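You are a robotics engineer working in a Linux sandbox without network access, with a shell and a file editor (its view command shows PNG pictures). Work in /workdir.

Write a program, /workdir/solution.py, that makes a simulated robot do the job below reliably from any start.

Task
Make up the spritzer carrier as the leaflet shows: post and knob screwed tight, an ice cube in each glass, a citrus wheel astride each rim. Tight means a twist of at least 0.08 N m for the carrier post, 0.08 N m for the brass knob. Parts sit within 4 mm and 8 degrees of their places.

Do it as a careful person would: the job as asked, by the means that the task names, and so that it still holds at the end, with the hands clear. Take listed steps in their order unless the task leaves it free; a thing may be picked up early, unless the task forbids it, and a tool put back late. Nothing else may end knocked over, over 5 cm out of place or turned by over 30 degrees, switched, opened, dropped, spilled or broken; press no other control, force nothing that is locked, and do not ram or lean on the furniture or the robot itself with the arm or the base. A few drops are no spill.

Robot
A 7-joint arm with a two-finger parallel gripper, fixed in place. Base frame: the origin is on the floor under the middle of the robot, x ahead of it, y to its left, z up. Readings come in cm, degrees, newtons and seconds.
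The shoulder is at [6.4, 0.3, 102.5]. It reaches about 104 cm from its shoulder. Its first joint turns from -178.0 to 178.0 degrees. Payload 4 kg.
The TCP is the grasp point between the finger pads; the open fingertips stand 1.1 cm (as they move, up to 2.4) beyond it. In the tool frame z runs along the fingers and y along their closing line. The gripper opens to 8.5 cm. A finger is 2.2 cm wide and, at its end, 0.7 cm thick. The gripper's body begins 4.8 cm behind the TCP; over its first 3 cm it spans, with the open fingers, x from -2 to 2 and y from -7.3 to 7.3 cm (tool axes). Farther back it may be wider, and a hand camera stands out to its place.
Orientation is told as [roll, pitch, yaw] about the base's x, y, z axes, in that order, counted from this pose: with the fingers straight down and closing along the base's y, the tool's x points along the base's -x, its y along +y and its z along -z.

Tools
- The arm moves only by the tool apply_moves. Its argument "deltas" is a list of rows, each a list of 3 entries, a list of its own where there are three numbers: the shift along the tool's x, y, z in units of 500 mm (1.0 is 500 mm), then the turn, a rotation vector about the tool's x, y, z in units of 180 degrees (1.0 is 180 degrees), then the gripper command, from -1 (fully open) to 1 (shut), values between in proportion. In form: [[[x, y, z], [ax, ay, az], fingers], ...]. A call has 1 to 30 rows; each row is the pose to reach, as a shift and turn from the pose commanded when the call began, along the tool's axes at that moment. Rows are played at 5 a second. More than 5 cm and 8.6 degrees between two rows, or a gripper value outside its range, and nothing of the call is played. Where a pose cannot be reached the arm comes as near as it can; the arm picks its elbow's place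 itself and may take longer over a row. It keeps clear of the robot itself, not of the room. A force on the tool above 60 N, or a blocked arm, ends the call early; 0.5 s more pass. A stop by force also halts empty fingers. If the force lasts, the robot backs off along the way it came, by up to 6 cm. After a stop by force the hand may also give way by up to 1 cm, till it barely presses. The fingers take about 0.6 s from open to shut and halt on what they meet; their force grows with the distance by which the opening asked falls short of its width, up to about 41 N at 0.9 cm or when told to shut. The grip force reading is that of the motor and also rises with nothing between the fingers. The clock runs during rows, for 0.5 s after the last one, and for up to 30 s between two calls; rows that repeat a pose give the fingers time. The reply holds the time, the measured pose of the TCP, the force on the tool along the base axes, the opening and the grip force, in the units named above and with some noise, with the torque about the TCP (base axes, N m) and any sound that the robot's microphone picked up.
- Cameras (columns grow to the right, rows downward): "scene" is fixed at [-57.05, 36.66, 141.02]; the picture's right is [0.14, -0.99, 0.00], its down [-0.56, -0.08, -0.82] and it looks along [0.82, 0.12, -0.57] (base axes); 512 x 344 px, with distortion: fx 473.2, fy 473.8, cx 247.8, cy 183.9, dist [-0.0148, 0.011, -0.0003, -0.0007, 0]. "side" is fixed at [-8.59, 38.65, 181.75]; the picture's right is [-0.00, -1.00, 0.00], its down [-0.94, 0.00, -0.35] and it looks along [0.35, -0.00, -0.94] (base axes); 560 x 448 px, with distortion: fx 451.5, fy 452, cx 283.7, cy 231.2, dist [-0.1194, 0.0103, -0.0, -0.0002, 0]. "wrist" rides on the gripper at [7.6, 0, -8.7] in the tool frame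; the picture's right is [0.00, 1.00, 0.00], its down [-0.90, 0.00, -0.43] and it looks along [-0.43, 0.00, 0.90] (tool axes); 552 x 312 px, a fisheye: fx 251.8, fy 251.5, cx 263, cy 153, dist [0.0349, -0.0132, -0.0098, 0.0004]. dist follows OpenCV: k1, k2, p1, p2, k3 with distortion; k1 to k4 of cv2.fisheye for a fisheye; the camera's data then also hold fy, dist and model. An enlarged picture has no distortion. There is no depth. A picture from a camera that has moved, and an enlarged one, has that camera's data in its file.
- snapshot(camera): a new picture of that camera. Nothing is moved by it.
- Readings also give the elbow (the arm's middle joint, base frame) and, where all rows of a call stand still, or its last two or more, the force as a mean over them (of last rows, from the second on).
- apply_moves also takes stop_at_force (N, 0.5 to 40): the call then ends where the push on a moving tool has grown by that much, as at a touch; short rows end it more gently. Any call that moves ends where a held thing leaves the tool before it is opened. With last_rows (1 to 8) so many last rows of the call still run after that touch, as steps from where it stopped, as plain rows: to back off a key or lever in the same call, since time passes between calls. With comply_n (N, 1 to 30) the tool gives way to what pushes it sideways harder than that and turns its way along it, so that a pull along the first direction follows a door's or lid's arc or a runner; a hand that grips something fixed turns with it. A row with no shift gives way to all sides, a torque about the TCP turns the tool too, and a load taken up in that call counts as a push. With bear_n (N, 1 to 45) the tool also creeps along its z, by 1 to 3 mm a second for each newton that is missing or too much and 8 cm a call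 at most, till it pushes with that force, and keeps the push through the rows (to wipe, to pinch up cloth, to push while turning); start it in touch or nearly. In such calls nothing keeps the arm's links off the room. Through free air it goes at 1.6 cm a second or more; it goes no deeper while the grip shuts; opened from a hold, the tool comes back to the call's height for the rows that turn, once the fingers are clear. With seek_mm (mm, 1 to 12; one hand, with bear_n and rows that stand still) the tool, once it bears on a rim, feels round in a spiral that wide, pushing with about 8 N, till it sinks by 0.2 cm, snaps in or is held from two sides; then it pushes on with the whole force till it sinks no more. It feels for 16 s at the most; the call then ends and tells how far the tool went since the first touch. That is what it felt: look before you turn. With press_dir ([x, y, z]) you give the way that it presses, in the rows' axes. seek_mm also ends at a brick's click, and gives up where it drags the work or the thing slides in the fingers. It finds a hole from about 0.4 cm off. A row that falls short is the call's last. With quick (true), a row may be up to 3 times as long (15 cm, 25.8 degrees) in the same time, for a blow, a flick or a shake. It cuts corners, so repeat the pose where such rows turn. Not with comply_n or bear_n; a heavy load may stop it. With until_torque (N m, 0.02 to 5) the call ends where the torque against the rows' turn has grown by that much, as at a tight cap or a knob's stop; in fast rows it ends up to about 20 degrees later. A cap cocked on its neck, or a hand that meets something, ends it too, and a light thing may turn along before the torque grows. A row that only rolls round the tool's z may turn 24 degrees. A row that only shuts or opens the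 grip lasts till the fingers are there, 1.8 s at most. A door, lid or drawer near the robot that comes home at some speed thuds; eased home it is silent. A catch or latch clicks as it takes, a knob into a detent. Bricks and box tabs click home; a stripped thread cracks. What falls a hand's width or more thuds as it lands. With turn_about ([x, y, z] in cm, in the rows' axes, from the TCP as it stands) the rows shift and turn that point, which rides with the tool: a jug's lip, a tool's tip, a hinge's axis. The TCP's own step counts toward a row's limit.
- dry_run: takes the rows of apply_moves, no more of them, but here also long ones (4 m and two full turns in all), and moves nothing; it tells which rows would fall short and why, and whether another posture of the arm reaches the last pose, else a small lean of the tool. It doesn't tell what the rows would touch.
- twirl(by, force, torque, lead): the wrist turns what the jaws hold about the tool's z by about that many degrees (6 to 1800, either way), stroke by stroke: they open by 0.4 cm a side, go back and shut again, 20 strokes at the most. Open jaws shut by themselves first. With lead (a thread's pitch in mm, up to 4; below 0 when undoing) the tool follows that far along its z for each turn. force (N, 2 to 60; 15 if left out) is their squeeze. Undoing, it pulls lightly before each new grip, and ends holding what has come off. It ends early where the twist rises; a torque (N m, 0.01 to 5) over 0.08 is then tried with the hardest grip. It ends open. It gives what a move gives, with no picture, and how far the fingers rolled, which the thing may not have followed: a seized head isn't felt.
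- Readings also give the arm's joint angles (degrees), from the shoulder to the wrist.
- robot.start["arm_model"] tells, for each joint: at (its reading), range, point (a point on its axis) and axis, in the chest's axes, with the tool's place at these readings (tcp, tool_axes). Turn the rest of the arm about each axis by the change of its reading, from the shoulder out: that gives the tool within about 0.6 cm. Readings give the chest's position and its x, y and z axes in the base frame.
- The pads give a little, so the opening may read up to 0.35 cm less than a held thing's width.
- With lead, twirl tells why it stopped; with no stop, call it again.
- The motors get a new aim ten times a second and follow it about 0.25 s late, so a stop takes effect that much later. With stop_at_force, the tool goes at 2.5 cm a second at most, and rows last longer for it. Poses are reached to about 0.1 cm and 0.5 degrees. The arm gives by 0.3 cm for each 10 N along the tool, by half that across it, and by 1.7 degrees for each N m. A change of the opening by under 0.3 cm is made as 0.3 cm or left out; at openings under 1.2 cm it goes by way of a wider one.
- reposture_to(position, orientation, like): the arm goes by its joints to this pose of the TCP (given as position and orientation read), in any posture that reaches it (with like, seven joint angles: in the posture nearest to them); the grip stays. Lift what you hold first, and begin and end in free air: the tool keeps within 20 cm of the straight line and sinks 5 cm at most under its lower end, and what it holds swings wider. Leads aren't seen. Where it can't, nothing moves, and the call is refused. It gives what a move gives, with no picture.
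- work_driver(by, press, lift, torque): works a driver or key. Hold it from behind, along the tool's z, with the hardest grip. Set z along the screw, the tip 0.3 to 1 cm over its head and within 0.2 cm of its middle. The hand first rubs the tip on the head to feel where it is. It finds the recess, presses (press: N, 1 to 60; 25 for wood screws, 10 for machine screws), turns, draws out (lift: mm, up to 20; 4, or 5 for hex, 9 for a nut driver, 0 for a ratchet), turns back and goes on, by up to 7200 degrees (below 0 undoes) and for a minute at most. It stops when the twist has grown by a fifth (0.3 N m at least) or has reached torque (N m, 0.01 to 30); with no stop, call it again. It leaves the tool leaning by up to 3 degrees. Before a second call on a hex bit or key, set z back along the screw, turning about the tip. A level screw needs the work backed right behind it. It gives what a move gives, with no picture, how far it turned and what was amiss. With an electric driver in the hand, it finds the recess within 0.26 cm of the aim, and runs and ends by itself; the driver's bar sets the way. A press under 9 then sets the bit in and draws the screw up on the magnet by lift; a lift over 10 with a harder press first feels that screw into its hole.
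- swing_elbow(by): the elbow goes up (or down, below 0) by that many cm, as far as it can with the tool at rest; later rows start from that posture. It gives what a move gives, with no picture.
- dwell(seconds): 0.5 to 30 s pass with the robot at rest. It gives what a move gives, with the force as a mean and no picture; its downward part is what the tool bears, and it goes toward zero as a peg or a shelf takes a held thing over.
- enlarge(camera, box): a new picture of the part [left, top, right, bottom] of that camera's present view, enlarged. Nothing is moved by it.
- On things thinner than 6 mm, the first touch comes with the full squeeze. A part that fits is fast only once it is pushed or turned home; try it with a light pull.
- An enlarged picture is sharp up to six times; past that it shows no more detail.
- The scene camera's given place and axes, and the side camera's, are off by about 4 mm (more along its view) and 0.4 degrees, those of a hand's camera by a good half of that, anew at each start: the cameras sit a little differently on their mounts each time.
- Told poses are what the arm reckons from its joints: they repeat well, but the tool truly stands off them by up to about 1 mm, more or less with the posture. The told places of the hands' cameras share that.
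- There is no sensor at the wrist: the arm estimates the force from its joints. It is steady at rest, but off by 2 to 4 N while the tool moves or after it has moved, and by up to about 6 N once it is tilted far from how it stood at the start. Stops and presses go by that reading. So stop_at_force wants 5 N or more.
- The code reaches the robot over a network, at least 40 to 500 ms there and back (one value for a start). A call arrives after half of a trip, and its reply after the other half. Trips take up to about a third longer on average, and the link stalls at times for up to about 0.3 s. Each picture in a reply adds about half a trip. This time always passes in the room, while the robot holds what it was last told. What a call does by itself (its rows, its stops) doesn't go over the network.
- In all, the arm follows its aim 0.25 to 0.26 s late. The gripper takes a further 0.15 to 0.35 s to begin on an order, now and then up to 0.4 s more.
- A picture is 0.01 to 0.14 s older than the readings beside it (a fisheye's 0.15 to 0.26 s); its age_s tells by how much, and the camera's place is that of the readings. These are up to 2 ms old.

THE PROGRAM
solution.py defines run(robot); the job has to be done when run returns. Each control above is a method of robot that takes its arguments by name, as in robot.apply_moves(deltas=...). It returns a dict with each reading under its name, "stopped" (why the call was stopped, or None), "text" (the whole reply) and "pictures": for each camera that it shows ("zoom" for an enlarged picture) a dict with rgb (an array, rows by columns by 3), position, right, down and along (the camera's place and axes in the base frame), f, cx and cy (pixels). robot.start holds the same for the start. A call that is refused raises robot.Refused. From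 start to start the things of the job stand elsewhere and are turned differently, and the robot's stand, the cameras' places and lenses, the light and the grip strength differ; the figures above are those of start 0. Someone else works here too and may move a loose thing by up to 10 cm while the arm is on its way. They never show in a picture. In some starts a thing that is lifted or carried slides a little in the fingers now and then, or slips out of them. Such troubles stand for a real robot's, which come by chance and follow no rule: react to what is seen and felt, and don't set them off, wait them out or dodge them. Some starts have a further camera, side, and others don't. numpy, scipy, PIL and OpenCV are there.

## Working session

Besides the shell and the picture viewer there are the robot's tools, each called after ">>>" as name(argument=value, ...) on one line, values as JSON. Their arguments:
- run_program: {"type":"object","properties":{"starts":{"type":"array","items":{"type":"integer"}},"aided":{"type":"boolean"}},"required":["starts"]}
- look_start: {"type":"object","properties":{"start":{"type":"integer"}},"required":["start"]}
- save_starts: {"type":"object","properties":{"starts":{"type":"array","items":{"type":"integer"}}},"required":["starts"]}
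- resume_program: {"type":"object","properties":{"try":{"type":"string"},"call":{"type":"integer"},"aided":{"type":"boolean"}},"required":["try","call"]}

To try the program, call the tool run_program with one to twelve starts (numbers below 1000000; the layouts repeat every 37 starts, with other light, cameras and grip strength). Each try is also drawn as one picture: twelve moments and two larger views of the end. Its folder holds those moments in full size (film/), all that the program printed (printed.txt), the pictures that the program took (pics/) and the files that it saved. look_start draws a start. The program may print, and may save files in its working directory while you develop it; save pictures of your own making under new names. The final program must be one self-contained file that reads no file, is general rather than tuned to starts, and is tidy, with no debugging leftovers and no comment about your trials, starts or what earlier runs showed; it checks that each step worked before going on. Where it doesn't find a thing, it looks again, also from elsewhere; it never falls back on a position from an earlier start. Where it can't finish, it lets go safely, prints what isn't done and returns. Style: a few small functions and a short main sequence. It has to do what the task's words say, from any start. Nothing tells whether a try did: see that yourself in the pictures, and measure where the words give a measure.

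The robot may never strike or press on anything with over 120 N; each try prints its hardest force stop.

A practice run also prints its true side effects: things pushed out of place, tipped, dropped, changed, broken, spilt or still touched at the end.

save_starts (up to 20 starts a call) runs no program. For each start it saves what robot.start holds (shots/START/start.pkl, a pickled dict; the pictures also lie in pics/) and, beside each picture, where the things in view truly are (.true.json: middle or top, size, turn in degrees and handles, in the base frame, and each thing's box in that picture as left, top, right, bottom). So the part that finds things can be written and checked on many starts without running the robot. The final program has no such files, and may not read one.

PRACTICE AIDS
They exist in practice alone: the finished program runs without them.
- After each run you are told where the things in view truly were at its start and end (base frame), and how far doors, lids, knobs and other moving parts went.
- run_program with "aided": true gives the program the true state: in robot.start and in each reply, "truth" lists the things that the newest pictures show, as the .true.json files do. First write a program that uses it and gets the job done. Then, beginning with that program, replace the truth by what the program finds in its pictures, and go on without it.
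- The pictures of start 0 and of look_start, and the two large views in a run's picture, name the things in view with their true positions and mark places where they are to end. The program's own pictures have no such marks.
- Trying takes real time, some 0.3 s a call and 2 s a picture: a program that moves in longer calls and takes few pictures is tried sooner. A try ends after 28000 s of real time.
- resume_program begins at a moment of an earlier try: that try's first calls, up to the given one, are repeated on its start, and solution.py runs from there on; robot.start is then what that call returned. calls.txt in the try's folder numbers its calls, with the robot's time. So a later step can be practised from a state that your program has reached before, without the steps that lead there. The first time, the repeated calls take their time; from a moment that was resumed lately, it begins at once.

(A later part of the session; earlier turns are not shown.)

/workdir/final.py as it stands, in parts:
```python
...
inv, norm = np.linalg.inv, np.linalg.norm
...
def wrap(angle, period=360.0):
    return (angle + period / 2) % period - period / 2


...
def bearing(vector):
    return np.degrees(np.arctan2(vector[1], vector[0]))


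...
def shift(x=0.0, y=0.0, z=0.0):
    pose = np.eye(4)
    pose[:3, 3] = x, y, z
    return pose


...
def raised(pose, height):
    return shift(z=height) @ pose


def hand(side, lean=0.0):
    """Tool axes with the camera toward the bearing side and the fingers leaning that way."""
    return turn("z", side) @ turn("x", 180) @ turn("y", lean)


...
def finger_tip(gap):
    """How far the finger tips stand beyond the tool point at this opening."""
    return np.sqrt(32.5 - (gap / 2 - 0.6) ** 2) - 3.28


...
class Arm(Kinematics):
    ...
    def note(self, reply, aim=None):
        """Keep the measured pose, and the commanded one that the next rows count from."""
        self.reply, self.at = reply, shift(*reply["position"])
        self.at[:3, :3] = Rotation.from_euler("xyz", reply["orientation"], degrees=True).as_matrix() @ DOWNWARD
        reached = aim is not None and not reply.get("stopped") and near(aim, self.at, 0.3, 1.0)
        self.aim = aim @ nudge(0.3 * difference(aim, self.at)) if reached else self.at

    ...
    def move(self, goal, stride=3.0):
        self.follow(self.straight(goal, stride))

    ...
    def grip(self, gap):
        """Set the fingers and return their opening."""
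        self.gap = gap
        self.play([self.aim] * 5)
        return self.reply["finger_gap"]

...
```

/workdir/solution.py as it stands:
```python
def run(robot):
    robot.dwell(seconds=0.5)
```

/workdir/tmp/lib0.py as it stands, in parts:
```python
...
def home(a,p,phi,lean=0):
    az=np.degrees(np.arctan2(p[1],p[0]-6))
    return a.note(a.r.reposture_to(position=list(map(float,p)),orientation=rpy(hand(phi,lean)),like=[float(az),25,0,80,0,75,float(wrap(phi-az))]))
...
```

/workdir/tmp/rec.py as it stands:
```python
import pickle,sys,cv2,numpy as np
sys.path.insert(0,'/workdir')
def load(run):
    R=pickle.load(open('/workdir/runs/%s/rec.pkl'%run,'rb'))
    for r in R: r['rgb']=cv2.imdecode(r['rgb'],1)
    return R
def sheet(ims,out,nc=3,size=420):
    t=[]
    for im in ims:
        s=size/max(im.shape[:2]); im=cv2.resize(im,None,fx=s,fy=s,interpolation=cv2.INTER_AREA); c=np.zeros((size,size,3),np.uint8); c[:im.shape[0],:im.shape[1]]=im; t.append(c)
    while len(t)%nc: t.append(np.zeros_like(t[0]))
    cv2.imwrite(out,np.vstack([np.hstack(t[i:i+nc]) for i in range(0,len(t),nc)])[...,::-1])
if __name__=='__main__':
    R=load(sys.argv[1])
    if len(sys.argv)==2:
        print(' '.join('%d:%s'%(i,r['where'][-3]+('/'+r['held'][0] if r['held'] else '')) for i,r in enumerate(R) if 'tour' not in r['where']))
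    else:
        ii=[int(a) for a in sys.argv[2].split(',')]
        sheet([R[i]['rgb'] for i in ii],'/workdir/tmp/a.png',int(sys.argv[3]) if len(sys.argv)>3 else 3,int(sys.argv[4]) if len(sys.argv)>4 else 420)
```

```bash
cd /workdir && sed -n '/==== lemon/,$p' runs/014_start5/log.txt | grep -v -E '^ *search|-> fit' | cut -c1-190 | head -50; grep -n -B8 -A6 TROUBLE runs/014_start5/log.txt | cut -c1-170
```

```text
fill ==== lemon wheel (49.43 25.56 83.00|-35.6 t0.0)
 take wheel (71.34 28.76 76.95|62.3 t0.0) cost 0.9 (1.85, 0.55, 0.8, 2.6, 5, 0.4166666666666667)
  #251 apply_m 8  t 849.4 r343 [70.41, 27.63, 96.68] F [1.1, -0.5, -1.4] gap 8.53 0.1 q22,61,5,20,-8,94,41 
  #252 apply_m 4  t 850.9 r343 [70.83, 27.94, 89.59] F [1.5, 0.5, 0.9] gap 8.53 0.1 q23,61,5,31,-7,83,42 
  #253 pic54 [201, 63, 325, 187]
  -> sight [ 71.43  28.72  76.95] TRUE [71.5, 28.7, 76.9] y62.0 t0 z[74.5, 79.3]
  #254 apply_m 2  t 852.7 r344 [71.04, 28.08, 88.12] F [0.8, -0.4, -0.9] gap 2.56 0.0 q23,62,5,32,-7,81,41 
  #255 apply_m 15 {'stop_at_force': 6} t 856.4 r345 [71.3, 28.55, 80.62] F [1.1, 0.5, -0.5] gap 2.56 0.1 q23,66,6,37,-9,72,42 
  #256 apply_m 5  t 858.8 r346 [71.42, 28.56, 80.65] F [0.6, 0.0, 0.0] gap 0.8 43.4 q23,66,6,37,-9,72,42 
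  #257 apply_m 7  t 860.9 r347 [71.36, 28.61, 84.92] F [1.0, 0.0, -1.5] gap 0.8 42.9 q23,64,6,33,-9,78,42 
 put 
  line_up 
   #258 apply_m 22  t 866.0 r351 [49.21, 25.66, 101.59] F [0.9, 0.5, -1.3] gap 0.8 42.8 q51,27,28,78,-8,74,-58 
   #259 repostu   t 868.2 r352 [49.28, 25.65, 101.58] F [-0.3, 1.1, -1.2] gap 0.8 42.3 q33,26,1,78,4,73,-70 
   #260 apply_m 5  t 869.8 r353 [49.22, 25.68, 92.27] F [0.5, 0.5, 0.0] gap 0.8 42.3 q34,31,1,88,4,59,-70 
   #261 pic55 [142, 69, 382, 309]
   -> sight_carrier TRUE [41.1, 31.7, 76.0] y-170.0 t0 z[74.0, 78.0]
   #262 pic56 [211, 129, 313, 232]
   -> measure_held [ 49.36  25.62  88.67] vs plan [-0.01 -0.04 -0.11 -0.08 -0.01 -0.01] TRUE [49.4, 25.6, 88.5] y-35.0 t0 z[86.2, 90.9]
   #263 apply_m 3  t 871.7 r356 [49.24, 25.69, 90.31] F [1.0, 1.8, 0.8] gap 0.8 42.7 q34,32,1,89,4,56,-71 
  #264 apply_m 19 {'stop_at_force': 6} t 876.2 r358 [49.27, 25.76, 86.77] F [0.0, -0.2, 1.6] gap 0.8 42.9 q34,35,1,92,4,50,-71 
  -> lower 0.17
  #265 apply_m 5  t 878.3 r359 [49.26, 25.75, 86.67] F [-0.4, 0.6, 0.2] gap 2.65 0.1 q34,35,1,92,4,50,-71 
  #266 apply_m 7  t 880.3 r360 [49.23, 25.75, 95.69] F [1.1, 0.6, 0.4] gap 2.65 0.1 q34,29,1,84,4,64,-70 
fill ==== lemon wheel (32.44 37.72 83.00|144.6 t0.0)
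 take wheel (80.53 23.77 76.95|62.0 t0.0) cost 2.1 (1.85, 0.55, 0.8, 2.6, 16, 1.3333333333333333)
  #267 apply_m 17  t 884.7 r361 [77.09, 20.69, 96.82] F [-0.2, -0.7, -0.3] gap 8.53 0.1 q8,63,-20,18,7,88,46 
  #268 apply_m 4  t 886.2 r361 [79.1, 21.18, 89.2] F [-0.2, -0.5, 0.3] gap 8.53 0.1 q8,69,-20,19,7,81,47 
  #269 pic57 [201, 69, 325, 193]
  -> sight [ 80.53  23.77  76.95] TRUE [80.6, 23.7, 76.9] y62.0 t0 z[74.5, 79.3]
  #270 apply_m 2  t 888.0 r362 [79.32, 21.48, 87.8] F [-0.5, 0.6, 0.6] gap 2.56 0.0 q8,69,-20,21,7,78,47 
  #271 apply_m 15 {'stop_at_force': 6} t 891.7 r363 [80.29, 23.3, 80.56] F [0.1, -0.5, -0.8] gap 2.56 0.0 q9,76,-19,20,7,73,47 
  #272 apply_m 5  t 893.8 r364 [80.28, 23.3, 80.58] F [0.3, -0.4, -0.5] gap 0.8 43.0 q9,76,-19,20,7,73,47 
  #273 apply_m 7  t 895.8 r365 [79.88, 23.24, 84.86] F [-0.2, -0.5, -0.2] gap 0.8 43.3 q10,74,-19,16,6,79,47 
 put 
  line_up 
   #274 apply_m 23  t 901.3 r368 [32.07, 38.12, 101.55] F [-0.1, 0.2, -0.2] gap 0.8 43.1 q67,24,1,83,15,76,-105 
   #275 apply_m 5  t 903.0 r369 [32.03, 38.13, 92.23] F [0.3, 0.7, 0.8] gap 0.8 42.5 q67,29,2,93,16,61,-109 
   #276 pic58 [128, 0, 396, 268]
   -> sight_carrier TRUE [41.1, 31.7, 76.0] y-170.0 t0 z[74.0, 78.0]
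   #277 pic59 [211, 136, 313, 237]
   -> measure_held [ 32.48  37.84  88.62] vs plan [ 0.03 -0.02 -0.02  0.21 -0.1   0.02] TRUE [32.5, 37.9, 88.5] y-35.0 t0 z[86.2, 90.9]
   #278 apply_m 3  t 904.8 r371 [32.13, 37.95, 90.29] F [0.2, -1.0, 1.3] gap 0.8 42.5 q67,31,2,95,16,58,-110 
  #279 apply_m 19 {'stop_at_force': 6} t 909.3 r374 [32.12, 37.99, 86.73] F [0.0, 0.1, 1.0] gap 0.8 42.9 q67,34,3,97,17,53,-111 
  -> lower 0.12
  #280 apply_m 5  t 911.5 r375 [32.12, 37.99, 86.73] F [-0.4, 0.3, 0.9] gap 2.65 0.1 q67,34,3,97,17,53,-111 
  #281 apply_m 7  t 913.6 r375 [32.16, 38.0, 95.71] F [0.0, -1.1, -1.3] gap 2.65 0.0 q67,27,2,90,15,66,-107 
fill ==== lime wheel (34.99 23.19 83.00|-125.4 t0.0)
 take wheel (75.93 26.25 76.95|60.7 t0.0) cost 2.0 (1.85, 0.55, 0.8, 2.6, 10, 0.8333333333333334)
  #282 apply_m 17  t 918.6 r376 [73.85, 24.3, 96.78] F [0.6, 0.2, -0.1] gap 8.53 0.0 q13,62,-20,18,11,92,39 
133-  #81 apply_m 5  t 487.4 r169 [18.44, 43.67, 80.93] F [1.5, -0.8, -0.7] gap 5.68 42.9 q73,37,0,103,0,39,-74 
134-  #82 apply_m 7  t 489.5 r170 [18.45, 43.73, 85.16] F [1.2, -1.5, -1.7] gap 5.68 42.5 q73,32,0,101,0,46,-74 
135- put 
136-  line_up 
137-   #83 apply_m 14  t 493.0 r172 [43.59, 38.83, 102.47] F [1.1, 0.3, -0.8] gap 5.68 42.7 q44,32,-2,65,1,81,-18 
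138-   #84 apply_m 8  t 495.2 r173 [43.58, 38.83, 86.18] F [-0.4, -0.7, -1.0] gap 5.68 42.5 q44,41,-2,81,2,57,-19 
139-   #85 pic18 [193, 45, 448, 301]
140-   -> fit (41.53 31.40 74.00|28.0 t0.0) q0.11 moved [ 0.21 -0.12  0.    0.    0.    0.  ]
141:   TROUBLE in sight_carrier the carrier is no longer where it was
142-the carrier is no longer where it was
143-recover 
144- #86 apply_m 7  t 497.6 r175 [43.57, 38.85, 95.26] F [0.7, 0.4, -2.2] gap 5.68 42.6 q43,35,-3,74,1,70,-19 
145- set_aside 
146-  #87 apply_m 10  t 500.3 r177 [18.49, 43.64, 102.45] F [0.4, 1.1, -2.3] gap 5.68 42.8 q72,20,-2,84,1,74,-74 
147-  #88 apply_m 8  t 502.6 r178 [18.51, 43.6, 84.87] F [0.5, 0.9, -0.8] gap 5.68 42.7 q73,32,0,101,0,45,-74 
```

```bash
cd /workdir && python3 - <<'E'
import sys; sys.path.insert(0,'tmp')
import rec
R=rec.load('014_start5')
for i in range(43,len(R)):
    print(i,[(t['centre'],t['yaw'],t['tilt']) for t in R[i]['truth'] or [] if 'cube' in t['name'] and abs(t['centre'][0]-48)<2])
print(R[50]['truth'][0])
E
grep -E 'twirl|bear_n' runs/014_start5/log.txt | cut -c1-260; grep -E 'twirl|bear_n' runs/014_start3/log.txt | cut -c1-260
```

```text
43 [([47.3, 27.3, 87.3], 100.0, 0)]
44 [([47.3, 27.3, 87.3], 100.0, 0)]
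45 [([48.0, 27.2, 77.5], 98.0, 90)]
46 [([48.0, 27.2, 77.5], 98.0, 90)]
47 [([48.0, 27.2, 77.5], 98.0, 90)]
48 [([48.0, 27.2, 77.5], 99.0, 90)]
49 [([48.0, 27.2, 77.5], 99.0, 90)]
50 [([48.0, 27.2, 77.5], 99.0, 90)]
51 [([48.0, 27.2, 77.5], 99.0, 90)]
52 [([48.0, 27.2, 77.5], 99.0, 90)]
53 [([48.0, 27.2, 77.5], 99.0, 90)]
54 [([48.0, 27.2, 77.5], 98.0, 90)]
55 [([48.0, 27.2, 77.5], 98.0, 90)]
56 [([48.0, 27.2, 77.5], 98.0, 90)]
57 [([47.9, 27.2, 77.5], 39.0, 90)]
58 [([47.9, 27.2, 77.5], 39.0, 90)]
59 [([47.9, 27.2, 77.5], 39.0, 90)]
60 [([47.9, 27.2, 77.5], 40.0, 90)]
61 [([47.9, 27.2, 77.5], 40.0, 90)]
62 [([47.9, 27.2, 77.5], 40.0, 90)]
63 [([47.9, 27.2, 77.5], 40.0, 90)]
{'name': 'spritzer carrier', 'centre': [41.1, 31.7, 76.0], 'size': [19.6, 19.6, 4.0], 'yaw': -170.0, 'tilt': 0, 'foot_top_z': [74.0, 78.0]}
    #50 twirl  {'by': 720, 'force': 30, 'torque': 0.2, 'lead': 1.25} t 149.6 r56 [41.35, 31.48, 88.74] F [2.1, 0.0, -0.2] gap 3.88 0.0 q70,37,47,95,-30,61,-164 ['fingers rolled: 720.0', 'strokes: 5']
    #51 twirl  {'by': 720, 'force': 30, 'torque': 0.2, 'lead': 1.25} t 191.0 r70 [41.33, 31.49, 88.69] F [-0.1, -0.6, -0.4] gap 3.88 0.1 q65,35,38,95,-25,58,-117 ['fingers rolled: 342.0', 'strokes: 4', 'stopped: the twist at the wrist rose to the torque asked 
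   #68 apply_m 6 {'bear_n': 5} t 225.0 r83 [41.3, 31.56, 93.67] F [-1.6, -0.7, 5.6] gap 3.72 43.0 q54,28,19,91,-10,62,-139 
   #69 twirl  {'by': 720, 'force': 30, 'torque': 0.2, 'lead': 1.25} t 288.6 r102 [41.3, 31.5, 93.61] F [0.8, -1.1, -0.4] gap 5.52 0.0 q64,30,36,92,-20,63,-130 ['fingers rolled: 720.0', 'strokes: 5']
   #70 twirl  {'by': 720, 'force': 30, 'torque': 0.2, 'lead': 1.25} t 352.4 r122 [41.15, 31.74, 93.55] F [0.2, 1.2, 1.2] gap 5.52 0.0 q81,75,115,92,-73,113,-176 ['fingers rolled: 601.0', 'strokes: 5']
   #71 twirl  {'by': 720, 'force': 30, 'torque': 0.2, 'lead': 1.25} t 423.0 r143 [41.05, 31.52, 93.31] F [1.4, 1.3, 0.6] gap 5.56 0.1 q85,60,96,93,-60,93,-175 ['fingers rolled: 497.0', 'strokes: 7']
   #72 twirl  {'by': 720, 'force': 30, 'torque': 0.2, 'lead': 1.25} t 465.6 r157 [41.04, 31.6, 93.31] F [-0.3, 0.1, -0.2] gap 5.64 0.1 q72,33,49,93,-27,64,-68 ['fingers rolled: 276.0', 'strokes: 4', 'stopped: the twist at the wrist rose to the torque asked for
    #53 twirl  {'by': 720, 'force': 30, 'torque': 0.2, 'lead': 1.25} t 154.6 r58 [33.16, 40.93, 88.63] F [-1.0, 0.7, 1.2] gap 3.89 0.1 q67,34,17,91,-11,56,-74 ['fingers rolled: 720.0', 'strokes: 5']
    #54 twirl  {'by': 720, 'force': 30, 'torque': 0.2, 'lead': 1.25} t 196.8 r73 [33.19, 40.96, 88.57] F [-0.3, 1.2, -0.7] gap 3.89 0.1 q57,33,2,91,-1,55,-35 ['fingers rolled: 339.0', 'strokes: 5', 'stopped: the twist at the wrist rose to the torque asked for'
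   #71 apply_m 13 {'bear_n': 5} t 231.3 r87 [33.13, 41.02, 93.6] F [0.3, 3.4, 4.2] gap 3.76 24.3 q75,32,30,87,-17,65,-130 
   #72 twirl  {'by': 720, 'force': 30, 'torque': 0.2, 'lead': 1.25} t 294.1 r106 [33.17, 40.93, 93.49] F [-1.2, 1.6, 0.0] gap 5.56 0.1 q74,32,30,87,-18,66,-130 ['fingers rolled: 720.0', 'strokes: 5']
   #73 twirl  {'by': 720, 'force': 30, 'torque': 0.2, 'lead': 1.25} t 357.1 r132 [33.18, 40.94, 93.22] F [0.2, 1.1, 0.1] gap 5.64 0.1 q74,32,30,87,-18,65,-129 ['fingers rolled: 720.0', 'strokes: 5']
   #74 twirl  {'by': 720, 'force': 30, 'torque': 0.2, 'lead': 1.25} t 414.5 r154 [33.14, 41.07, 93.12] F [-0.6, 1.1, 0.6] gap 5.59 0.0 q69,31,22,87,-14,63,-84 ['fingers rolled: 536.0', 'strokes: 5', 'stopped: the twist at the wrist rose to the torque asked for
```

>>> resume_program(try="014_start5", call=225)

```text
start 5: the program ran to its end; ended at 798 s after 1 calls; force stops 0; side effects: none; picture: runs/016_start5/film.png
truly, at the start (base frame, cm): spritzer carrier middle [41.4, 31.5, 76.0], turned -151.0 degrees; spritzer glass middle [18.5, 43.7, 78.2], turned 124.0 degrees; berry ice cube middle [53.2, 17.3, 75.9], turned -69.0 degrees; lime wheel middle [66.9, 31.1, 76.9], turned 62.0 degrees; spritzer glass middle [32.9, 51.5, 78.2], turned 127.0 degrees; berry ice cube middle [56.0, 11.9, 75.9], turned -65.0 degrees; lemon wheel middle [71.5, 28.7, 76.9], turned 62.0 degrees; spritzer glass middle [35.0, 63.6, 78.2], turned -159.0 degrees; berry ice cube middle [58.5, 20.0, 75.9], turned -61.0 degrees; lime wheel middle [76.0, 26.2, 76.9], turned 62.0 degrees; spritzer glass middle [20.1, 69.6, 78.2], turned 18.0 degrees; berry ice cube middle [61.3, 14.7, 75.9], turned -57.0 degrees; lemon wheel middle [80.6,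 23.7, 76.9], turned 62.0 degrees; carrier post middle [11.7, 54.8, 75.4], turned 128.0 degrees; brass knob middle [48.7, 53.7, 75.6], turned 146.0 degrees
truly, at the end (base frame, cm): spritzer carrier middle [41.1, 31.7, 76.0], turned -170.0 degrees; spritzer glass middle [45.6, 37.9, 79.4], turned -137.0 degrees; berry ice cube middle [34.9, 36.2, 77.5], turned 10.0 degrees; lime wheel middle [66.9, 31.1, 76.9], turned 62.0 degrees; spritzer glass middle [47.4, 27.3, 79.4], turned 137.0 degrees; berry ice cube middle [48.0, 27.2, 77.5], turned 99.0 degrees; lemon wheel middle [71.5, 28.7, 76.9], turned 62.0 degrees; spritzer glass middle [34.9, 36.1, 79.4], turned 121.0 degrees; berry ice cube middle [58.5, 20.0, 75.9], turned -61.0 degrees; lime wheel middle [76.0, 26.2, 76.9], turned 62.0 degrees; spritzer glass middle [36.7, 25.5, 79.4], turned -47.0 degrees; berry ice cube middle [45.6, 37.9, 77.5], turned -80.0 degrees; lemon wheel middle [80.6, 23.7, 76.9], turned 62.0 degrees; carrier post middle [41.1, 31.7, 83.6], turned -100.0 degrees; brass knob middle [41.1, 31.7, 91.0], turned 95.0 degrees; ice dish middle [57.2, 16.0, 74.6], turned -63.0 degrees
```

```bash
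cd /workdir && tail -3 runs/011_start0/calls.txt; wc -l runs/011_start0/calls.txt;  tail -32 runs/011_start0/solution.py | cut -c1-200; cat runs/011_start0/printed.txt | head
```

```text
218 592.0 s enlarge
219 592.5 s snapshot
220 593.0 s snapshot
220 runs/011_start0/calls.txt
exec(open('/workdir/tmp/exp.py').read())
def run(robot):
    setup(robot,5)
    C=np.array([23.87,36.87,76.8])
    a.repose(shift(C[0],C[1],98)@hand(60))
    for at,short in (([31.4,22.4],0.05),([36,18.6],0.15),([35.2,27],0.3),([39.8,23.2],0.45)):
        t=T('cube',np.array(at)); c=np.array(t['centre']); s=40+wrap(t['yaw']-40,90); P=shift(c[0],c[1],77.3-0.9+2.35)@hand(s)
        a.gap=4.2; a.sweep(raised(P,18)); a.line(P); a.grip(2.8-short); a.show('cube %.2f'%short); a.line(raised(P,8)); a.note(robot.dwell(seconds=5)); a.show('up'); T('cube')
        a.line(raised(P,0.1)); a.grip(4); a.line(raised(P,18)); T('cube')
    for at,short in (([51.7,37.3],0.1),([54.1,32.6],0.3),([56.5,28],0.8)):
        t=T('wheel',np.array(at)); c=np.array(t['centre']); P=shift(c[0],c[1],79.3-1.7+2.4)@hand(t['yaw'])
        a.gap=3; a.sweep(raised(P,12)); a.line(P); a.grip(0.8-short); a.show('wheel %.2f'%short); a.line(raised(P,5)); a.note(robot.dwell(seconds=5)); a.show('up'); T('wheel')
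        if short==0.1: a.line(raised(P,12)); a.line(raised(P,12)@turn('z',-70)); scene(c+12*UP,3.5); pic('wheel held',apply(a.at,[0,0,3]),4); a.line(raised(P,12))
        a.line(raised(P,3)); a.line(raised(P,-0.5),stop_at_force=5); a.show('back'); a.grip(3); a.line(raised(P,12)); T('wheel')
    k=np.array([21.5,63.2]); P=shift(k[0],k[1],74+1.6+2.2)@hand(90)
    a.gap=6; a.sweep(shift(30,40,100)@hand(60)); a.sweep(raised(P,18)); a.line(P); a.grip(0); a.line(raised(P,21)); pic('knob held',apply(a.at,[0,0,2]),4); scene(apply(a.at,[0,0,2]),3)
    Q=shift(C[0],C[1],89.3+1.6+2.2)@hand(90); a.sweep(raised(Q,3))
    for dx in (0.5,0.3,0.2,0.1,-0.3,-0.2,-0.1,0):
        q=shift(x=dx)@Q; a.line(raised(q,2.5)); a.line(raised(q,1.6)); a.line(raised(q,-0.3),stop_at_force=8); a.show('touch %.1f'%dx); T('knob')
    scene(C+13*UP,3)
    for i in range(5):
        r=a.note(robot.twirl(by=720,force=30,torque=0.2,lead=1.25)); a.show('twirl'); T('knob')
        if r['stopped']: break
    scene(C+13*UP,3); T('post')
    pickle.dump(out,open('data.pkl','wb'))
```

```bash
cd /workdir && cat > solution.py <<'E'
def run(robot):
    def g(gap,n=1,z=0):
        r=robot.apply_moves(deltas=[[[0,0,z/50*(k+1)/n],[0,0,0],1-2*gap/8.5] for k in range(n)])
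        print(gap,r['time'],r['finger_gap'],r['grasp_force'],r['wrist_force'],r['position'],r['stopped'],[l for l in r['text'].split('\n') if 'heard' in l])
    g(2.55,2)
    for i in range(3): g(2.55,1)
    g(2.55,4,-3)
E
```

```text
(no output)
```

>>> resume_program(try="014_start5", call=225)

```text
start 5: the program ran to its end; ended at 802 s after 5 calls; force stops 0; side effects: sp ice broken; picture: runs/017_start5/film.png
truly, at the start (base frame, cm): spritzer carrier middle [41.4, 31.5, 76.0], turned -151.0 degrees; spritzer glass middle [18.5, 43.7, 78.2], turned 124.0 degrees; berry ice cube middle [53.2, 17.3, 75.9], turned -69.0 degrees; lime wheel middle [66.9, 31.1, 76.9], turned 62.0 degrees; spritzer glass middle [32.9, 51.5, 78.2], turned 127.0 degrees; berry ice cube middle [56.0, 11.9, 75.9], turned -65.0 degrees; lemon wheel middle [71.5, 28.7, 76.9], turned 62.0 degrees; spritzer glass middle [35.0, 63.6, 78.2], turned -159.0 degrees; berry ice cube middle [58.5, 20.0, 75.9], turned -61.0 degrees; lime wheel middle [76.0, 26.2, 76.9], turned 62.0 degrees; spritzer glass middle [20.1, 69.6, 78.2], turned 18.0 degrees; berry ice cube middle [61.3, 14.7, 75.9], turned -57.0 degrees; lemon wheel middle [80.6, 23.7, 76.9], turned 62.0 degrees; carrier post middle [11.7, 54.8, 75.4], turned 128.0 degrees; brass knob middle [48.7, 53.7, 75.6], turned 146.0 degrees
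truly, at the end (base frame, cm): spritzer carrier middle [41.1, 31.7, 76.0], turned -170.0 degrees; spritzer glass middle [45.6, 37.9, 79.4], turned -137.0 degrees; berry ice cube middle [34.9, 36.2, 77.5], turned 10.0 degrees; lime wheel middle [66.9, 31.1, 76.9], turned 62.0 degrees; spritzer glass middle [47.4, 27.3, 79.4], turned 137.0 degrees; berry ice cube middle [48.0, 27.2, 77.5], turned 99.0 degrees; lemon wheel middle [71.5, 28.7, 76.9], turned 62.0 degrees; spritzer glass middle [34.9, 36.1, 79.4], turned 121.0 degrees; berry ice cube middle [58.5, 20.1, 75.9], turned -61.0 degrees; lime wheel middle [76.0, 26.2, 76.9], turned 62.0 degrees; spritzer glass middle [36.7, 25.5, 79.4], turned -47.0 degrees; berry ice cube middle [45.6, 37.9, 77.5], turned -80.0 degrees; lemon wheel middle [80.6, 23.7, 76.9], turned 62.0 degrees; carrier post middle [41.1, 31.7, 83.6], turned -100.0 degrees; brass knob middle [41.1, 31.7, 91.0], turned 95.0 degrees; ice dish middle [57.2, 16.0, 74.6], turned -63.0 degrees
2.55 798.1 2.16 22.9 [0.4, -0.2, 0.5] [58.46, 20.06, 78.84] None []
2.55 798.8 2.56 0.1 [0.0, -0.9, 0.0] [58.46, 20.02, 78.71] stopped in row 1: the held thing left the tool; the commanded pose is now the measured one []
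2.55 799.6 2.56 0.1 [0.0, -0.8, 0.1] [58.45, 20.02, 78.72] None []
2.55 800.5 2.56 0.1 [0.0, -1.0, 0.1] [58.45, 20.02, 78.71] None []
2.55 801.9 2.56 0.0 [0.4, 0.6, -0.5] [58.46, 20.05, 81.78] None []
```

```bash
cd /workdir && cat > solution.py <<'E'
def run(robot):
    def g(gap,n=1,z=0):
        r=robot.apply_moves(deltas=[[[0,0,z/50*(k+1)/n],[0,0,0],1-2*gap/8.5] for k in range(n)])
        return '%.2f/%.1f%s'%(r['finger_gap'],r['grasp_force'],'!' if r['stopped'] else '')
    for pre,gap in ((4.2,3.3),(4.2,2.9),(3.2,2.8),(3.2,2.75),(3.2,2.7),(4.2,2.75),(4.2,2.7),(3.2,2.65),(3.2,2.6),(4.2,2.65)):
        print(pre,gap,g(pre,4),'|',g(gap),g(gap),g(gap),g(gap,5))
E
```

```text
(no output)
```

>>> resume_program(try="014_start5", call=225)

```text
start 5: the program ran to its end; ended at 860 s after 50 calls; force stops 0; side effects: sp ice is still touched; picture: runs/018_start5/film.png
truly, at the start (base frame, cm): spritzer carrier middle [41.4, 31.5, 76.0], turned -151.0 degrees; spritzer glass middle [18.5, 43.7, 78.2], turned 124.0 degrees; berry ice cube middle [53.2, 17.3, 75.9], turned -69.0 degrees; lime wheel middle [66.9, 31.1, 76.9], turned 62.0 degrees; spritzer glass middle [32.9, 51.5, 78.2], turned 127.0 degrees; berry ice cube middle [56.0, 11.9, 75.9], turned -65.0 degrees; lemon wheel middle [71.5, 28.7, 76.9], turned 62.0 degrees; spritzer glass middle [35.0, 63.6, 78.2], turned -159.0 degrees; berry ice cube middle [58.5, 20.0, 75.9], turned -61.0 degrees; lime wheel middle [76.0, 26.2, 76.9], turned 62.0 degrees; spritzer glass middle [20.1, 69.6, 78.2], turned 18.0 degrees; berry ice cube middle [61.3, 14.7, 75.9], turned -57.0 degrees; lemon wheel middle [80.6, 23.7, 76.9], turned 62.0 degrees; carrier post middle [11.7, 54.8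, 75.4], turned 128.0 degrees; brass knob middle [48.7, 53.7, 75.6], turned 146.0 degrees
truly, at the end (base frame, cm): spritzer carrier middle [41.1, 31.7, 76.0], turned -170.0 degrees; spritzer glass middle [45.6, 37.9, 79.4], turned -137.0 degrees; berry ice cube middle [34.9, 36.2, 77.5], turned 10.0 degrees; lime wheel middle [66.9, 31.1, 76.9], turned 62.0 degrees; spritzer glass middle [47.4, 27.3, 79.4], turned 137.0 degrees; berry ice cube middle [48.0, 27.2, 77.5], turned 99.0 degrees; lemon wheel middle [71.5, 28.7, 76.9], turned 62.0 degrees; spritzer glass middle [34.9, 36.1, 79.4], turned 121.0 degrees; berry ice cube middle [58.5, 20.0, 75.9], turned -61.0 degrees; lime wheel middle [76.0, 26.2, 76.9], turned 62.0 degrees; spritzer glass middle [36.7, 25.5, 79.4], turned -47.0 degrees; berry ice cube middle [45.6, 37.9, 77.5], turned -80.0 degrees; lemon wheel middle [80.6, 23.7, 76.9], turned 62.0 degrees; carrier post middle [41.1, 31.7, 83.6], turned -100.0 degrees; brass knob middle [41.1, 31.7, 91.0], turned 95.0 degrees; ice dish middle [57.2, 16.0, 74.6], turned -63.0 degrees
4.2 3.3 4.20/0.1 | 3.28/0.1 3.28/0.1 3.28/0.2 3.28/0.0
4.2 2.9 4.20/0.2 | 2.88/0.1 2.88/0.2 2.88/0.1 2.88/0.1
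3.2 2.8 3.21/0.0 | 2.80/0.3 2.80/0.2 2.80/0.1 2.80/0.9
3.2 2.75 3.21/0.0 | 2.80/0.0 2.80/0.1 2.80/0.1 2.80/0.0
3.2 2.7 3.21/0.0 | 2.76/1.3 2.76/0.9 2.76/1.1 2.76/1.5
4.2 2.75 4.24/0.1 | 2.76/1.6 2.76/0.5 2.76/0.6 2.76/1.5
4.2 2.7 4.24/0.1 | 2.80/0.6 2.80/1.1 2.80/1.0 2.80/1.2
3.2 2.65 3.21/0.0 | 2.65/6.2 2.65/6.1 2.65/6.7 2.65/6.2
3.2 2.6 3.21/0.1 | 2.72/3.3 2.72/2.9 2.72/2.8 2.72/3.1
4.2 2.65 4.20/0.0 | 2.65/5.9 2.65/6.1 2.65/6.5 2.65/6.6
```

```bash
cd /workdir && cat > solution.py <<'E'
import numpy as np
def run(robot):
    rng=np.random.default_rng(1); state=np.zeros(2)
    def g(gap,n=1,dy=0,a=0):
        r=robot.apply_moves(deltas=[[[0,dy/50,0],[0,0,a/180],1-2*gap/8.5] for k in range(n)])
        return '%.2f/%.1f%s'%(r['finger_gap'],r['grasp_force'],'!' if r['stopped'] else '')
    for i,gap in enumerate([2.65]*10+[2.68]*6+[2.62]*6+[2.58]*5+[2.55]*8):
        s='' 
        if i:
            new=np.array([rng.uniform(-.15,.15),rng.uniform(-3,3)]); d=new-state; state=new
            g(4.2,3); g(4.2,3,*d); s='%.2f %.1f'%tuple(d)
        print(gap,s,'|',g(gap),g(gap),g(gap))
    g(4.2,3)
E
```

```text
(no output)
```

>>> resume_program(try="014_start5", call=225)

```text
start 5: the program ran to its end; ended at 1002 s after 174 calls; force stops 0; side effects: sp ice broken; picture: runs/019_start5/film.png
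truly, at the start (base frame, cm): spritzer carrier middle [41.4, 31.5, 76.0], turned -151.0 degrees; spritzer glass middle [18.5, 43.7, 78.2], turned 124.0 degrees; berry ice cube middle [53.2, 17.3, 75.9], turned -69.0 degrees; lime wheel middle [66.9, 31.1, 76.9], turned 62.0 degrees; spritzer glass middle [32.9, 51.5, 78.2], turned 127.0 degrees; berry ice cube middle [56.0, 11.9, 75.9], turned -65.0 degrees; lemon wheel middle [71.5, 28.7, 76.9], turned 62.0 degrees; spritzer glass middle [35.0, 63.6, 78.2], turned -159.0 degrees; berry ice cube middle [58.5, 20.0, 75.9], turned -61.0 degrees; lime wheel middle [76.0, 26.2, 76.9], turned 62.0 degrees; spritzer glass middle [20.1, 69.6, 78.2], turned 18.0 degrees; berry ice cube middle [61.3, 14.7, 75.9], turned -57.0 degrees; lemon wheel middle [80.6, 23.7, 76.9], turned 62.0 degrees; carrier post middle [11.7, 54.8, 75.4], turned 128.0 degrees; brass knob middle [48.7, 53.7, 75.6], turned 146.0 degrees
truly, at the end (base frame, cm): spritzer carrier middle [41.1, 31.7, 76.0], turned -170.0 degrees; spritzer glass middle [45.6, 37.9, 79.4], turned -137.0 degrees; berry ice cube middle [34.9, 36.2, 77.5], turned 10.0 degrees; lime wheel middle [66.9, 31.1, 76.9], turned 62.0 degrees; spritzer glass middle [47.4, 27.3, 79.4], turned 137.0 degrees; berry ice cube middle [48.0, 27.2, 77.5], turned 99.0 degrees; lemon wheel middle [71.5, 28.7, 76.9], turned 62.0 degrees; spritzer glass middle [34.9, 36.1, 79.4], turned 121.0 degrees; berry ice cube middle [58.4, 20.1, 75.9], turned -61.0 degrees; lime wheel middle [76.0, 26.2, 76.9], turned 62.0 degrees; spritzer glass middle [36.7, 25.5, 79.4], turned -47.0 degrees; berry ice cube middle [45.6, 37.9, 77.5], turned -80.0 degrees; lemon wheel middle [80.6, 23.7, 76.9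], turned 62.0 degrees; carrier post middle [41.1, 31.7, 83.6], turned -100.0 degrees; brass knob middle [41.1, 31.7, 91.0], turned 95.0 degrees; ice dish middle [57.2, 16.0, 74.6], turned -63.0 degrees
2.65  | 2.72/1.5 2.72/1.2 2.72/1.4
2.65 0.00 2.7 | 2.72/2.9 2.72/2.9 2.72/2.8
2.65 -0.11 -0.0 | 2.65/5.9 2.65/7.0 2.65/6.5
2.65 0.05 -3.2 | 2.72/3.0 2.72/3.3 2.72/3.3
2.65 0.15 -0.1 | 2.72/1.8 2.72/1.5 2.72/1.5
2.65 -0.08 -2.3 | 2.72/2.4 2.72/3.0 2.72/2.5
2.65 0.06 3.1 | 2.65/6.7 2.65/6.9 2.65/6.7
2.65 -0.13 1.5 | 2.65/6.9 2.65/6.4 2.65/6.6
2.65 -0.01 -2.0 | 2.65/7.0 2.65/6.7 2.65/6.2
2.65 -0.05 -0.3 | 2.72/2.9 2.72/3.7 2.72/3.3
2.68 0.02 -0.8 | 2.76/1.5 2.76/1.4 2.76/1.6
2.68 0.16 0.1 | 2.76/0.8 2.76/0.9 2.76/0.9
2.68 -0.08 4.2 | 2.72/2.1 2.72/2.0 2.72/2.2
2.68 0.14 -1.5 | 2.76/1.0 2.76/1.5 2.76/1.5
2.68 -0.13 -2.7 | 2.72/2.3 2.72/3.1 2.72/1.9
2.68 -0.11 4.2 | 2.76/1.2 2.76/1.8 2.76/1.2
2.62 0.11 -5.1 | 2.72/2.0 2.72/2.2 2.72/2.1
2.62 0.03 4.0 | 2.72/3.4 2.72/3.3 2.72/3.2
2.62 -0.00 0.8 | 2.67/3.5 2.67/3.3 2.67/3.2
2.62 -0.17 -2.3 | 2.60/0.1! 2.60/0.1 2.60/0.1
2.62 0.13 -2.8 | 2.60/0.1 2.60/0.0 2.60/0.0
2.62 0.05 4.7 | 2.60/0.0 2.60/0.0 2.60/0.1
2.58 -0.01 -3.6 | 2.60/0.1 2.60/0.0 2.60/0.0
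2.58 0.07 1.5 | 2.60/0.1 2.60/0.0 2.60/0.0
2.58 -0.10 1.5 | 2.60/0.0 2.60/0.1 2.60/0.1
2.58 -0.11 0.4 | 2.60/0.0 2.60/0.1 2.60/0.1
2.58 0.16 -0.2 | 2.60/0.0 2.60/0.1 2.60/0.0
2.55 -0.15 0.1 | 2.52/0.1 2.52/0.0 2.52/0.0
2.55 -0.00 -4.3 | 2.52/0.0 2.52/0.1 2.52/0.1
2.55 0.20 4.7 | 2.52/0.0 2.52/0.1 2.52/0.1
2.55 0.01 -2.3 | 2.52/0.0 2.52/0.0 2.52/0.1
2.55 -0.18 -2.8 | 2.52/0.0 2.52/0.0 2.52/0.0
2.55 0.11 4.3 | 2.52/0.1 2.52/0.0 2.52/0.1
2.55 0.06 -2.6 | 2.52/0.3 2.52/0.0 2.52/0.1
2.55 -0.19 2.1 | 2.52/0.0 2.52/0.1 2.52/0.1
```

```bash
cd /workdir && cat > solution.py <<'E'
import numpy as np
def run(robot):
    rng=np.random.default_rng(2); state=np.zeros(2)
    def g(gaps,dy=0,a=0):
        r=robot.apply_moves(deltas=[[[0,dy/50,0],[0,0,a/180],1-2*gap/8.5] for gap in gaps])
        return r
    for gap,pre,n in ((2.70,4.2,30),(2.68,3.05,30),(2.65,3.05,40),(2.62,3.05,30),(2.55,3.05,30)):
        out=[]
        for i in range(n):
            new=np.array([rng.uniform(-.25,.25),rng.uniform(-4,4)]); d=new-state; state=new
            g([4.2]*3); g([4.2]*2,*d); r=g([pre]*4+[gap]*4)
            out.append('%.0f/%.0f'%(r['finger_gap']*100-200,r['grasp_force']*10))
            if r['stopped'] or r['grasp_force']>12 or (gap<2.66 and r['grasp_force']<0.3): print(gap,pre,*out,'BROKE',d); return
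        print(gap,pre,*out)
    g([4.2]*3)
E
```

```text
(no output)
```

>>> resume_program(try="014_start5", call=225)

```text
start 5: the program ran to its end; ended at 1364 s after 309 calls; force stops 0; side effects: sp ice broken; picture: runs/020_start5/film.png
truly, at the start (base frame, cm): spritzer carrier middle [41.4, 31.5, 76.0], turned -151.0 degrees; spritzer glass middle [18.5, 43.7, 78.2], turned 124.0 degrees; berry ice cube middle [53.2, 17.3, 75.9], turned -69.0 degrees; lime wheel middle [66.9, 31.1, 76.9], turned 62.0 degrees; spritzer glass middle [32.9, 51.5, 78.2], turned 127.0 degrees; berry ice cube middle [56.0, 11.9, 75.9], turned -65.0 degrees; lemon wheel middle [71.5, 28.7, 76.9], turned 62.0 degrees; spritzer glass middle [35.0, 63.6, 78.2], turned -159.0 degrees; berry ice cube middle [58.5, 20.0, 75.9], turned -61.0 degrees; lime wheel middle [76.0, 26.2, 76.9], turned 62.0 degrees; spritzer glass middle [20.1, 69.6, 78.2], turned 18.0 degrees; berry ice cube middle [61.3, 14.7, 75.9], turned -57.0 degrees; lemon wheel middle [80.6, 23.7, 76.9], turned 62.0 degrees; carrier post middle [11.7, 54.8, 75.4], turned 128.0 degrees; brass knob middle [48.7, 53.7, 75.6], turned 146.0 degrees
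truly, at the end (base frame, cm): spritzer carrier middle [41.1, 31.7, 76.0], turned -170.0 degrees; spritzer glass middle [45.6, 37.9, 79.4], turned -137.0 degrees; berry ice cube middle [34.9, 36.2, 77.5], turned 10.0 degrees; lime wheel middle [66.9, 31.1, 76.9], turned 62.0 degrees; spritzer glass middle [47.4, 27.3, 79.4], turned 137.0 degrees; berry ice cube middle [48.0, 27.2, 77.5], turned 99.0 degrees; lemon wheel middle [71.5, 28.7, 76.9], turned 62.0 degrees; spritzer glass middle [34.9, 36.1, 79.4], turned 121.0 degrees; berry ice cube middle [58.6, 20.2, 75.9], turned -60.0 degrees; lime wheel middle [76.0, 26.2, 76.9], turned 62.0 degrees; spritzer glass middle [36.7, 25.5, 79.4], turned -47.0 degrees; berry ice cube middle [45.6, 37.9, 77.5], turned -80.0 degrees; lemon wheel middle [80.6, 23.7, 76.9], turned 62.0 degrees; carrier post middle [41.1, 31.7, 83.6], turned -100.0 degrees; brass knob middle [41.1, 31.7, 91.0], turned 95.0 degrees; ice dish middle [57.2, 16.0, 74.6], turned -63.0 degrees
2.7 4.2 76/13 76/10 80/11 72/21 76/6 76/12 72/22 76/2 76/13 72/18 76/14 76/3 72/12 76/10 76/4 72/21 76/11 76/11 72/20 76/9 76/6 72/19 76/12 76/12 72/15 76/12 76/7 72/11 76/11 76/8
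2.68 3.05 72/21 65/66 76/11 72/21 76/16 65/58 76/9 72/26 76/13 72/25 76/15 76/6 72/22 76/20 72/28 76/11 76/10 72/25 65/54 76/9 72/15 76/14 72/29 76/14 65/62 76/13 72/27 76/15 72/28 76/14
2.65 3.05 72/25 65/61 72/27 65/61 72/33 65/63 72/27 65/58 72/27 65/72 65/61 72/29 76/16 72/27 65/62 72/29 65/59 72/35 65/68 65/63 72/21 65/65 65/71 72/33 65/68 72/33 65/74 65/70 65/66 65/66 65/60 72/30 65/69 72/31 76/13 72/33 65/65 65/67 65/65 65/61
2.62 3.05 72/23 67/37 95/8 BROKE [-0.13897175  0.94881617]
```

```bash
cd /workdir; sed -n '/==== cube/,/==== l/p' runs/014_start3/log.txt | grep -E '====|take|measure_held|lower|stopped|sight_carrier|gap 3\.|TRUE' | cut -c1-180; grep -E 'measure_held' runs/014_start*/log.txt | sed 's/.*start//' | cut -c1-140 | awk '{print}' | grep -v 'z\[86.2, 90.9' | head -24
```

```text
fill ==== cube (40.40 42.81 76.10|147.6 t0.0)
 take cube (48.38 7.28 74.50|57.0 t0.0) cost 1.1 (2.35, 0.45, 2.8, 4.2, 0, 0.0)
  -> sight [ 48.39   7.23  75.9 ] TRUE [48.4, 7.3, 75.9] y-32.0 t0 z[74.5, 77.3]
   -> sight_carrier TRUE [33.0, 41.2, 76.0] y148.0 t0 z[74.0, 78.0]
   -> measure_held [ 40.36  42.86  87.44] vs plan [-0.11  0.04  0.18  0.16  0.05 -0.02] TRUE [40.5, 42.8, 87.6] y-122.0 t0 z[86.2, 89.0]
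  -> lower 5.31
  #154 apply_m 5  t 591.6 r245 [40.59, 42.74, 85.99] F [-0.5, 1.2, 0.9] gap 3.19 0.1 q47,42,-6,79,5,58,-87 
  #155 apply_m 7  t 593.5 r246 [40.55, 42.69, 94.94] F [-0.5, 0.1, 0.4] gap 3.19 0.0 q47,37,-6,72,4,71,-86 
fill ==== cube (31.31 48.54 76.10|147.6 t0.0)
 take cube (51.39 12.49 74.50|66.9 t0.0) cost 0.3 (2.35, 0.45, 2.8, 4.2, 0, 0.0)
  -> sight [ 51.23  12.48  75.9 ] TRUE [51.4, 12.5, 75.9] y-24.0 t0 z[74.5, 77.3]
   -> sight_carrier TRUE [33.0, 41.2, 76.0] y148.0 t0 z[74.0, 78.0]
   -> measure_held [ 31.17  48.62  87.25] vs plan [-0.2   0.02  0.24 -0.03  0.18  0.19] TRUE [31.4, 48.5, 87.5] y-32.0 t0 z[86.1, 89.0]
  -> lower 5.23
  #169 apply_m 5  t 620.5 r258 [31.51, 48.51, 85.89] F [-0.8, 1.1, 2.2] gap 3.17 0.0 q57,42,-8,80,6,57,-99 
  #170 apply_m 7  t 622.5 r258 [31.5, 48.5, 94.91] F [-0.8, -0.7, 0.7] gap 3.19 0.1 q57,37,-8,72,5,70,-98 
fill ==== cube (34.66 33.72 76.10|147.6 t0.0)
 take cube (46.23 15.48 74.50|63.1 t0.0) cost 0.3 (2.35, 0.45, 2.8, 4.2, 0, 0.0)
  -> sight [ 46.19  15.41  75.9 ] TRUE [46.2, 15.5, 75.9] y-28.0 t0 z[74.5, 77.3]
   -> sight_carrier TRUE [33.0, 41.2, 76.0] y148.0 t0 z[74.0, 78.0]
   -> measure_held [ 34.82  33.69  87.38] vs plan [-0.08  0.02  0.2  -0.03  0.05  0.14] TRUE [34.7, 33.8, 87.6] y57.0 t0 z[86.2, 89.0]
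  -> lower 5.24
  #185 apply_m 5  t 652.3 r272 [34.7, 33.72, 85.83] F [-0.6, -0.3, 0.3] gap 3.17 0.1 q35,33,-20,102,14,47,84 
  #186 apply_m 7  t 654.2 r273 [34.65, 33.73, 94.88] F [-0.2, 0.8, 0.3] gap 3.19 0.0 q33,25,-23,95,11,61,87 
fill ==== cube (25.69 39.50 76.10|147.6 t0.0)
 take cube (43.17 10.23 74.50|53.8 t0.0) cost 0.3 (2.35, 0.45, 2.8, 4.2, 0, 0.0)
  -> sight [ 43.19  10.21  75.9 ] TRUE [43.2, 10.3, 75.9] y-36.0 t0 z[74.5, 77.3]
   -> sight_carrier TRUE [33.0, 41.2, 76.0] y148.0 t0 z[74.0, 78.0]
   -> measure_held [ 25.67  39.35  87.37] vs plan [-0.14  0.01  0.07 -0.11 -0.08  0.23] TRUE [25.7, 39.5, 87.5] y-32.0 t0 z[86.1, 88.9]
  -> lower 5.21
  #200 apply_m 5  t 682.5 r286 [25.59, 39.59, 85.65] F [-0.1, -1.7, 0.9] gap 3.17 0.2 q57,31,-9,103,6,45,-12 
  #201 apply_m 7  t 684.4 r286 [25.65, 39.58, 94.76] F [-1.2, -1.0, -0.4] gap 3.19 0.0 q55,24,-10,95,5,60,-10 
fill ==== lime wheel (43.15 43.36 83.00|12.6 t0.0)
3/log.txt:   -> measure_held [ 32.96  41.12  87.46] vs plan [ 0.03  0.03  0.24  0.05 -0.54  0.05] TRUE [33.1, 41.0, 87.2] y-39.0 t0 z[80.4, 
3/log.txt:   -> measure_held [ 33.11  41.09  94.78] vs plan [ 0.07  0.03 -0.04  0.09  0.18 -0.2 ] TRUE [33.1, 41.1, 94.4] y-126.0 t0 z[92.7,
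3/log.txt:   -> measure_held [ 40.5   43.09  83.35] vs plan [-0.    0.04  0.21  0.22 -0.82  0.  ] TRUE [40.4, 43.1, 83.4] y87.0 t0 z[79.1, 8
3/log.txt:   -> measure_held [ 31.3   48.56  83.51] vs plan [-0.04  0.02 -0.02  0.12  0.11 -0.1 ] TRUE [31.4, 48.6, 83.5] y-156.0 t0 z[79.2,
3/log.txt:   -> measure_held [ 34.78  33.62  83.4 ] vs plan [-0.07  0.04  0.08  0.17 -0.5  -0.1 ] TRUE [34.7, 33.7, 83.4] y-25.0 t0 z[79.2, 
3/log.txt:   -> measure_held [ 25.5   39.46  83.54] vs plan [-0.01  0.03  0.05  0.19 -0.78  0.1 ] TRUE [25.7, 39.4, 83.6] y-51.0 t0 z[79.3, 
3/log.txt:   -> measure_held [ 40.36  42.86  87.44] vs plan [-0.11  0.04  0.18  0.16  0.05 -0.02] TRUE [40.5, 42.8, 87.6] y-122.0 t0 z[86.2,
3/log.txt:   -> measure_held [ 31.17  48.62  87.25] vs plan [-0.2   0.02  0.24 -0.03  0.18  0.19] TRUE [31.4, 48.5, 87.5] y-32.0 t0 z[86.1, 
3/log.txt:   -> measure_held [ 34.82  33.69  87.38] vs plan [-0.08  0.02  0.2  -0.03  0.05  0.14] TRUE [34.7, 33.8, 87.6] y57.0 t0 z[86.2, 8
3/log.txt:   -> measure_held [ 25.67  39.35  87.37] vs plan [-0.14  0.01  0.07 -0.11 -0.08  0.23] TRUE [25.7, 39.5, 87.5] y-32.0 t0 z[86.1, 
3/log.txt:   -> measure_held [ 43.25  43.29  88.72] vs plan [ 0.08  0.05 -0.17 -0.15 -0.2  -0.16] TRUE [43.2, 43.3, 88.6] y12.0 t1 z[86.2, 9
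3/log.txt:   -> measure_held [ 30.68  51.39  88.66] vs plan [ 0.08  0.01 -0.17 -0.01 -0.09 -0.07] TRUE [30.7, 51.3, 88.5] y103.0 t0 z[86.1, 
3/log.txt:   -> measure_held [ 35.25  31.06  88.52] vs plan [ 0.07  0.03 -0.03 -0.14  0.1   0.07] TRUE [35.3, 31.0, 88.5] y-78.0 t1 z[86.1, 
3/log.txt:   -> measure_held [ 22.84  38.94  88.5 ] vs plan [-0.07  0.06  0.07  0.12 -0.   -0.14] TRUE [22.8, 38.9, 88.6] y-168.0 t1 z[86.2,
5/log.txt:   -> measure_held [ 41.26  31.54  87.49] vs plan [-0.01  0.01  0.04 -0.12  0.4   0.08] TRUE [41.3, 31.6, 87.3] y-80.0 t0 z[80.5, 
5/log.txt:   -> measure_held [ 41.38  31.4   94.69] vs plan [ 0.02 -0.02  0.07  0.01  0.15 -0.  ] TRUE [41.5, 31.4, 94.3] y115.0 t0 z[92.7, 
5/log.txt:  -> measure_held [ 18.41  43.64  82.1 ] vs plan [-0.07 -0.05  0.09 -0.23 -0.93  0.2 ] TRUE [18.6, 43.7, 82.2] y124.0 t0 z[78.0, 8
5/log.txt:   -> measure_held [ 45.4   37.95  83.63] vs plan [ 0.05 -0.02 -0.03 -0.14 -0.05 -0.1 ] TRUE [45.5, 38.0, 83.7] y-138.0 t0 z[79.4,
5/log.txt:   -> measure_held [ 47.24  27.4   83.35] vs plan [-0.07 -0.03  0.12  0.11 -0.44 -0.1 ] TRUE [47.4, 27.4, 83.4] y137.0 t0 z[79.1, 
5/log.txt:   -> measure_held [ 34.84  36.15  83.49] vs plan [ 0.02 -0.04  0.01 -0.13 -0.49  0.2 ] TRUE [34.9, 36.1, 83.5] y121.0 t0 z[79.3, 
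5/log.txt:   -> measure_held [ 36.55  25.46  83.56] vs plan [-0.07 -0.02  0.02 -0.08  0.03  0.  ] TRUE [36.6, 25.5, 83.6] y-47.0 t0 z[79.3, 
5/log.txt:   -> measure_held [ 45.27  37.79  87.37] vs plan [-0.16  0.    0.21  0.22 -0.15 -0.1 ] TRUE [45.5, 37.8, 87.6] y-80.0 t1 z[86.2, 
5/log.txt:   -> measure_held [ 47.17  27.41  87.05] vs plan [-0.15 -0.01  0.56  0.12 -0.13  0.01] TRUE [47.3, 27.3, 87.3] y100.0 t0 z[85.9, 
5/log.txt:   -> measure_held [ 34.82  35.97  87.33] vs plan [-0.15  0.01  0.21  0.2   0.05 -0.13] TRUE [34.8, 36.2, 87.6] y10.0 t0 z[86.2, 8
```

```bash
cd /workdir && cat > tmp/x1.py <<'E'
class Mini(Arm):
    def __init__(s,robot):
        s.robot=robot; s.load=None; r=robot.dwell(seconds=0.5); s.note(r); s.gap=r['finger_gap']
def run(robot):
    a=Mini(robot); home=a.at.copy(); side=bearing(home[:,0])
    def truth():
        t=robot.snapshot(camera='wrist')['truth']
        return min((x for x in t if 'cube' in x['name']),key=lambda x:norm(np.array(x['centre'])[:2]-[57,16]))
    a.move(raised(home,6)); t=truth()
    for overlap,rel in ((0.9,3.15),(1.7,3.15),(2.3,3.15),(1.7,3.0)):
        out=[]
        for i in range(9):
            c=np.array(t['centre']); yaw=side+wrap(t['yaw']-side,90) if t['tilt']<45 else side
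            g=shift(c[0],c[1],77.3-overlap+finger_tip(2.8))@hand(yaw)
            a.gap=4.2; a.move(raised(g,3)); a.move(g); a.grip(2.68)
            top=shift(57.5,17,g[2,3]+4.4+overlap)@hand(side)
            try: a.move(raised(g,3)); a.move(top)
            except Trouble: out.append('SLIP'); a.gap=4.2; a.move(raised(top,2)); t=truth(); continue
            b=truth(); a.grip(rel); t=truth()
            d=(np.array(t['centre'])-b['centre'])@a.at[:3,:3]
            out.append('%.1f,%.1f/%d/%d(%.1f)'%(d[0],d[1],wrap(t['yaw']-b['yaw'],90),t['tilt'],b['centre'][2]-t['centre'][2]))
        print(overlap,rel,*out)
E
cat final.py tmp/x1.py > solution.py
```

```text
(no output)
```

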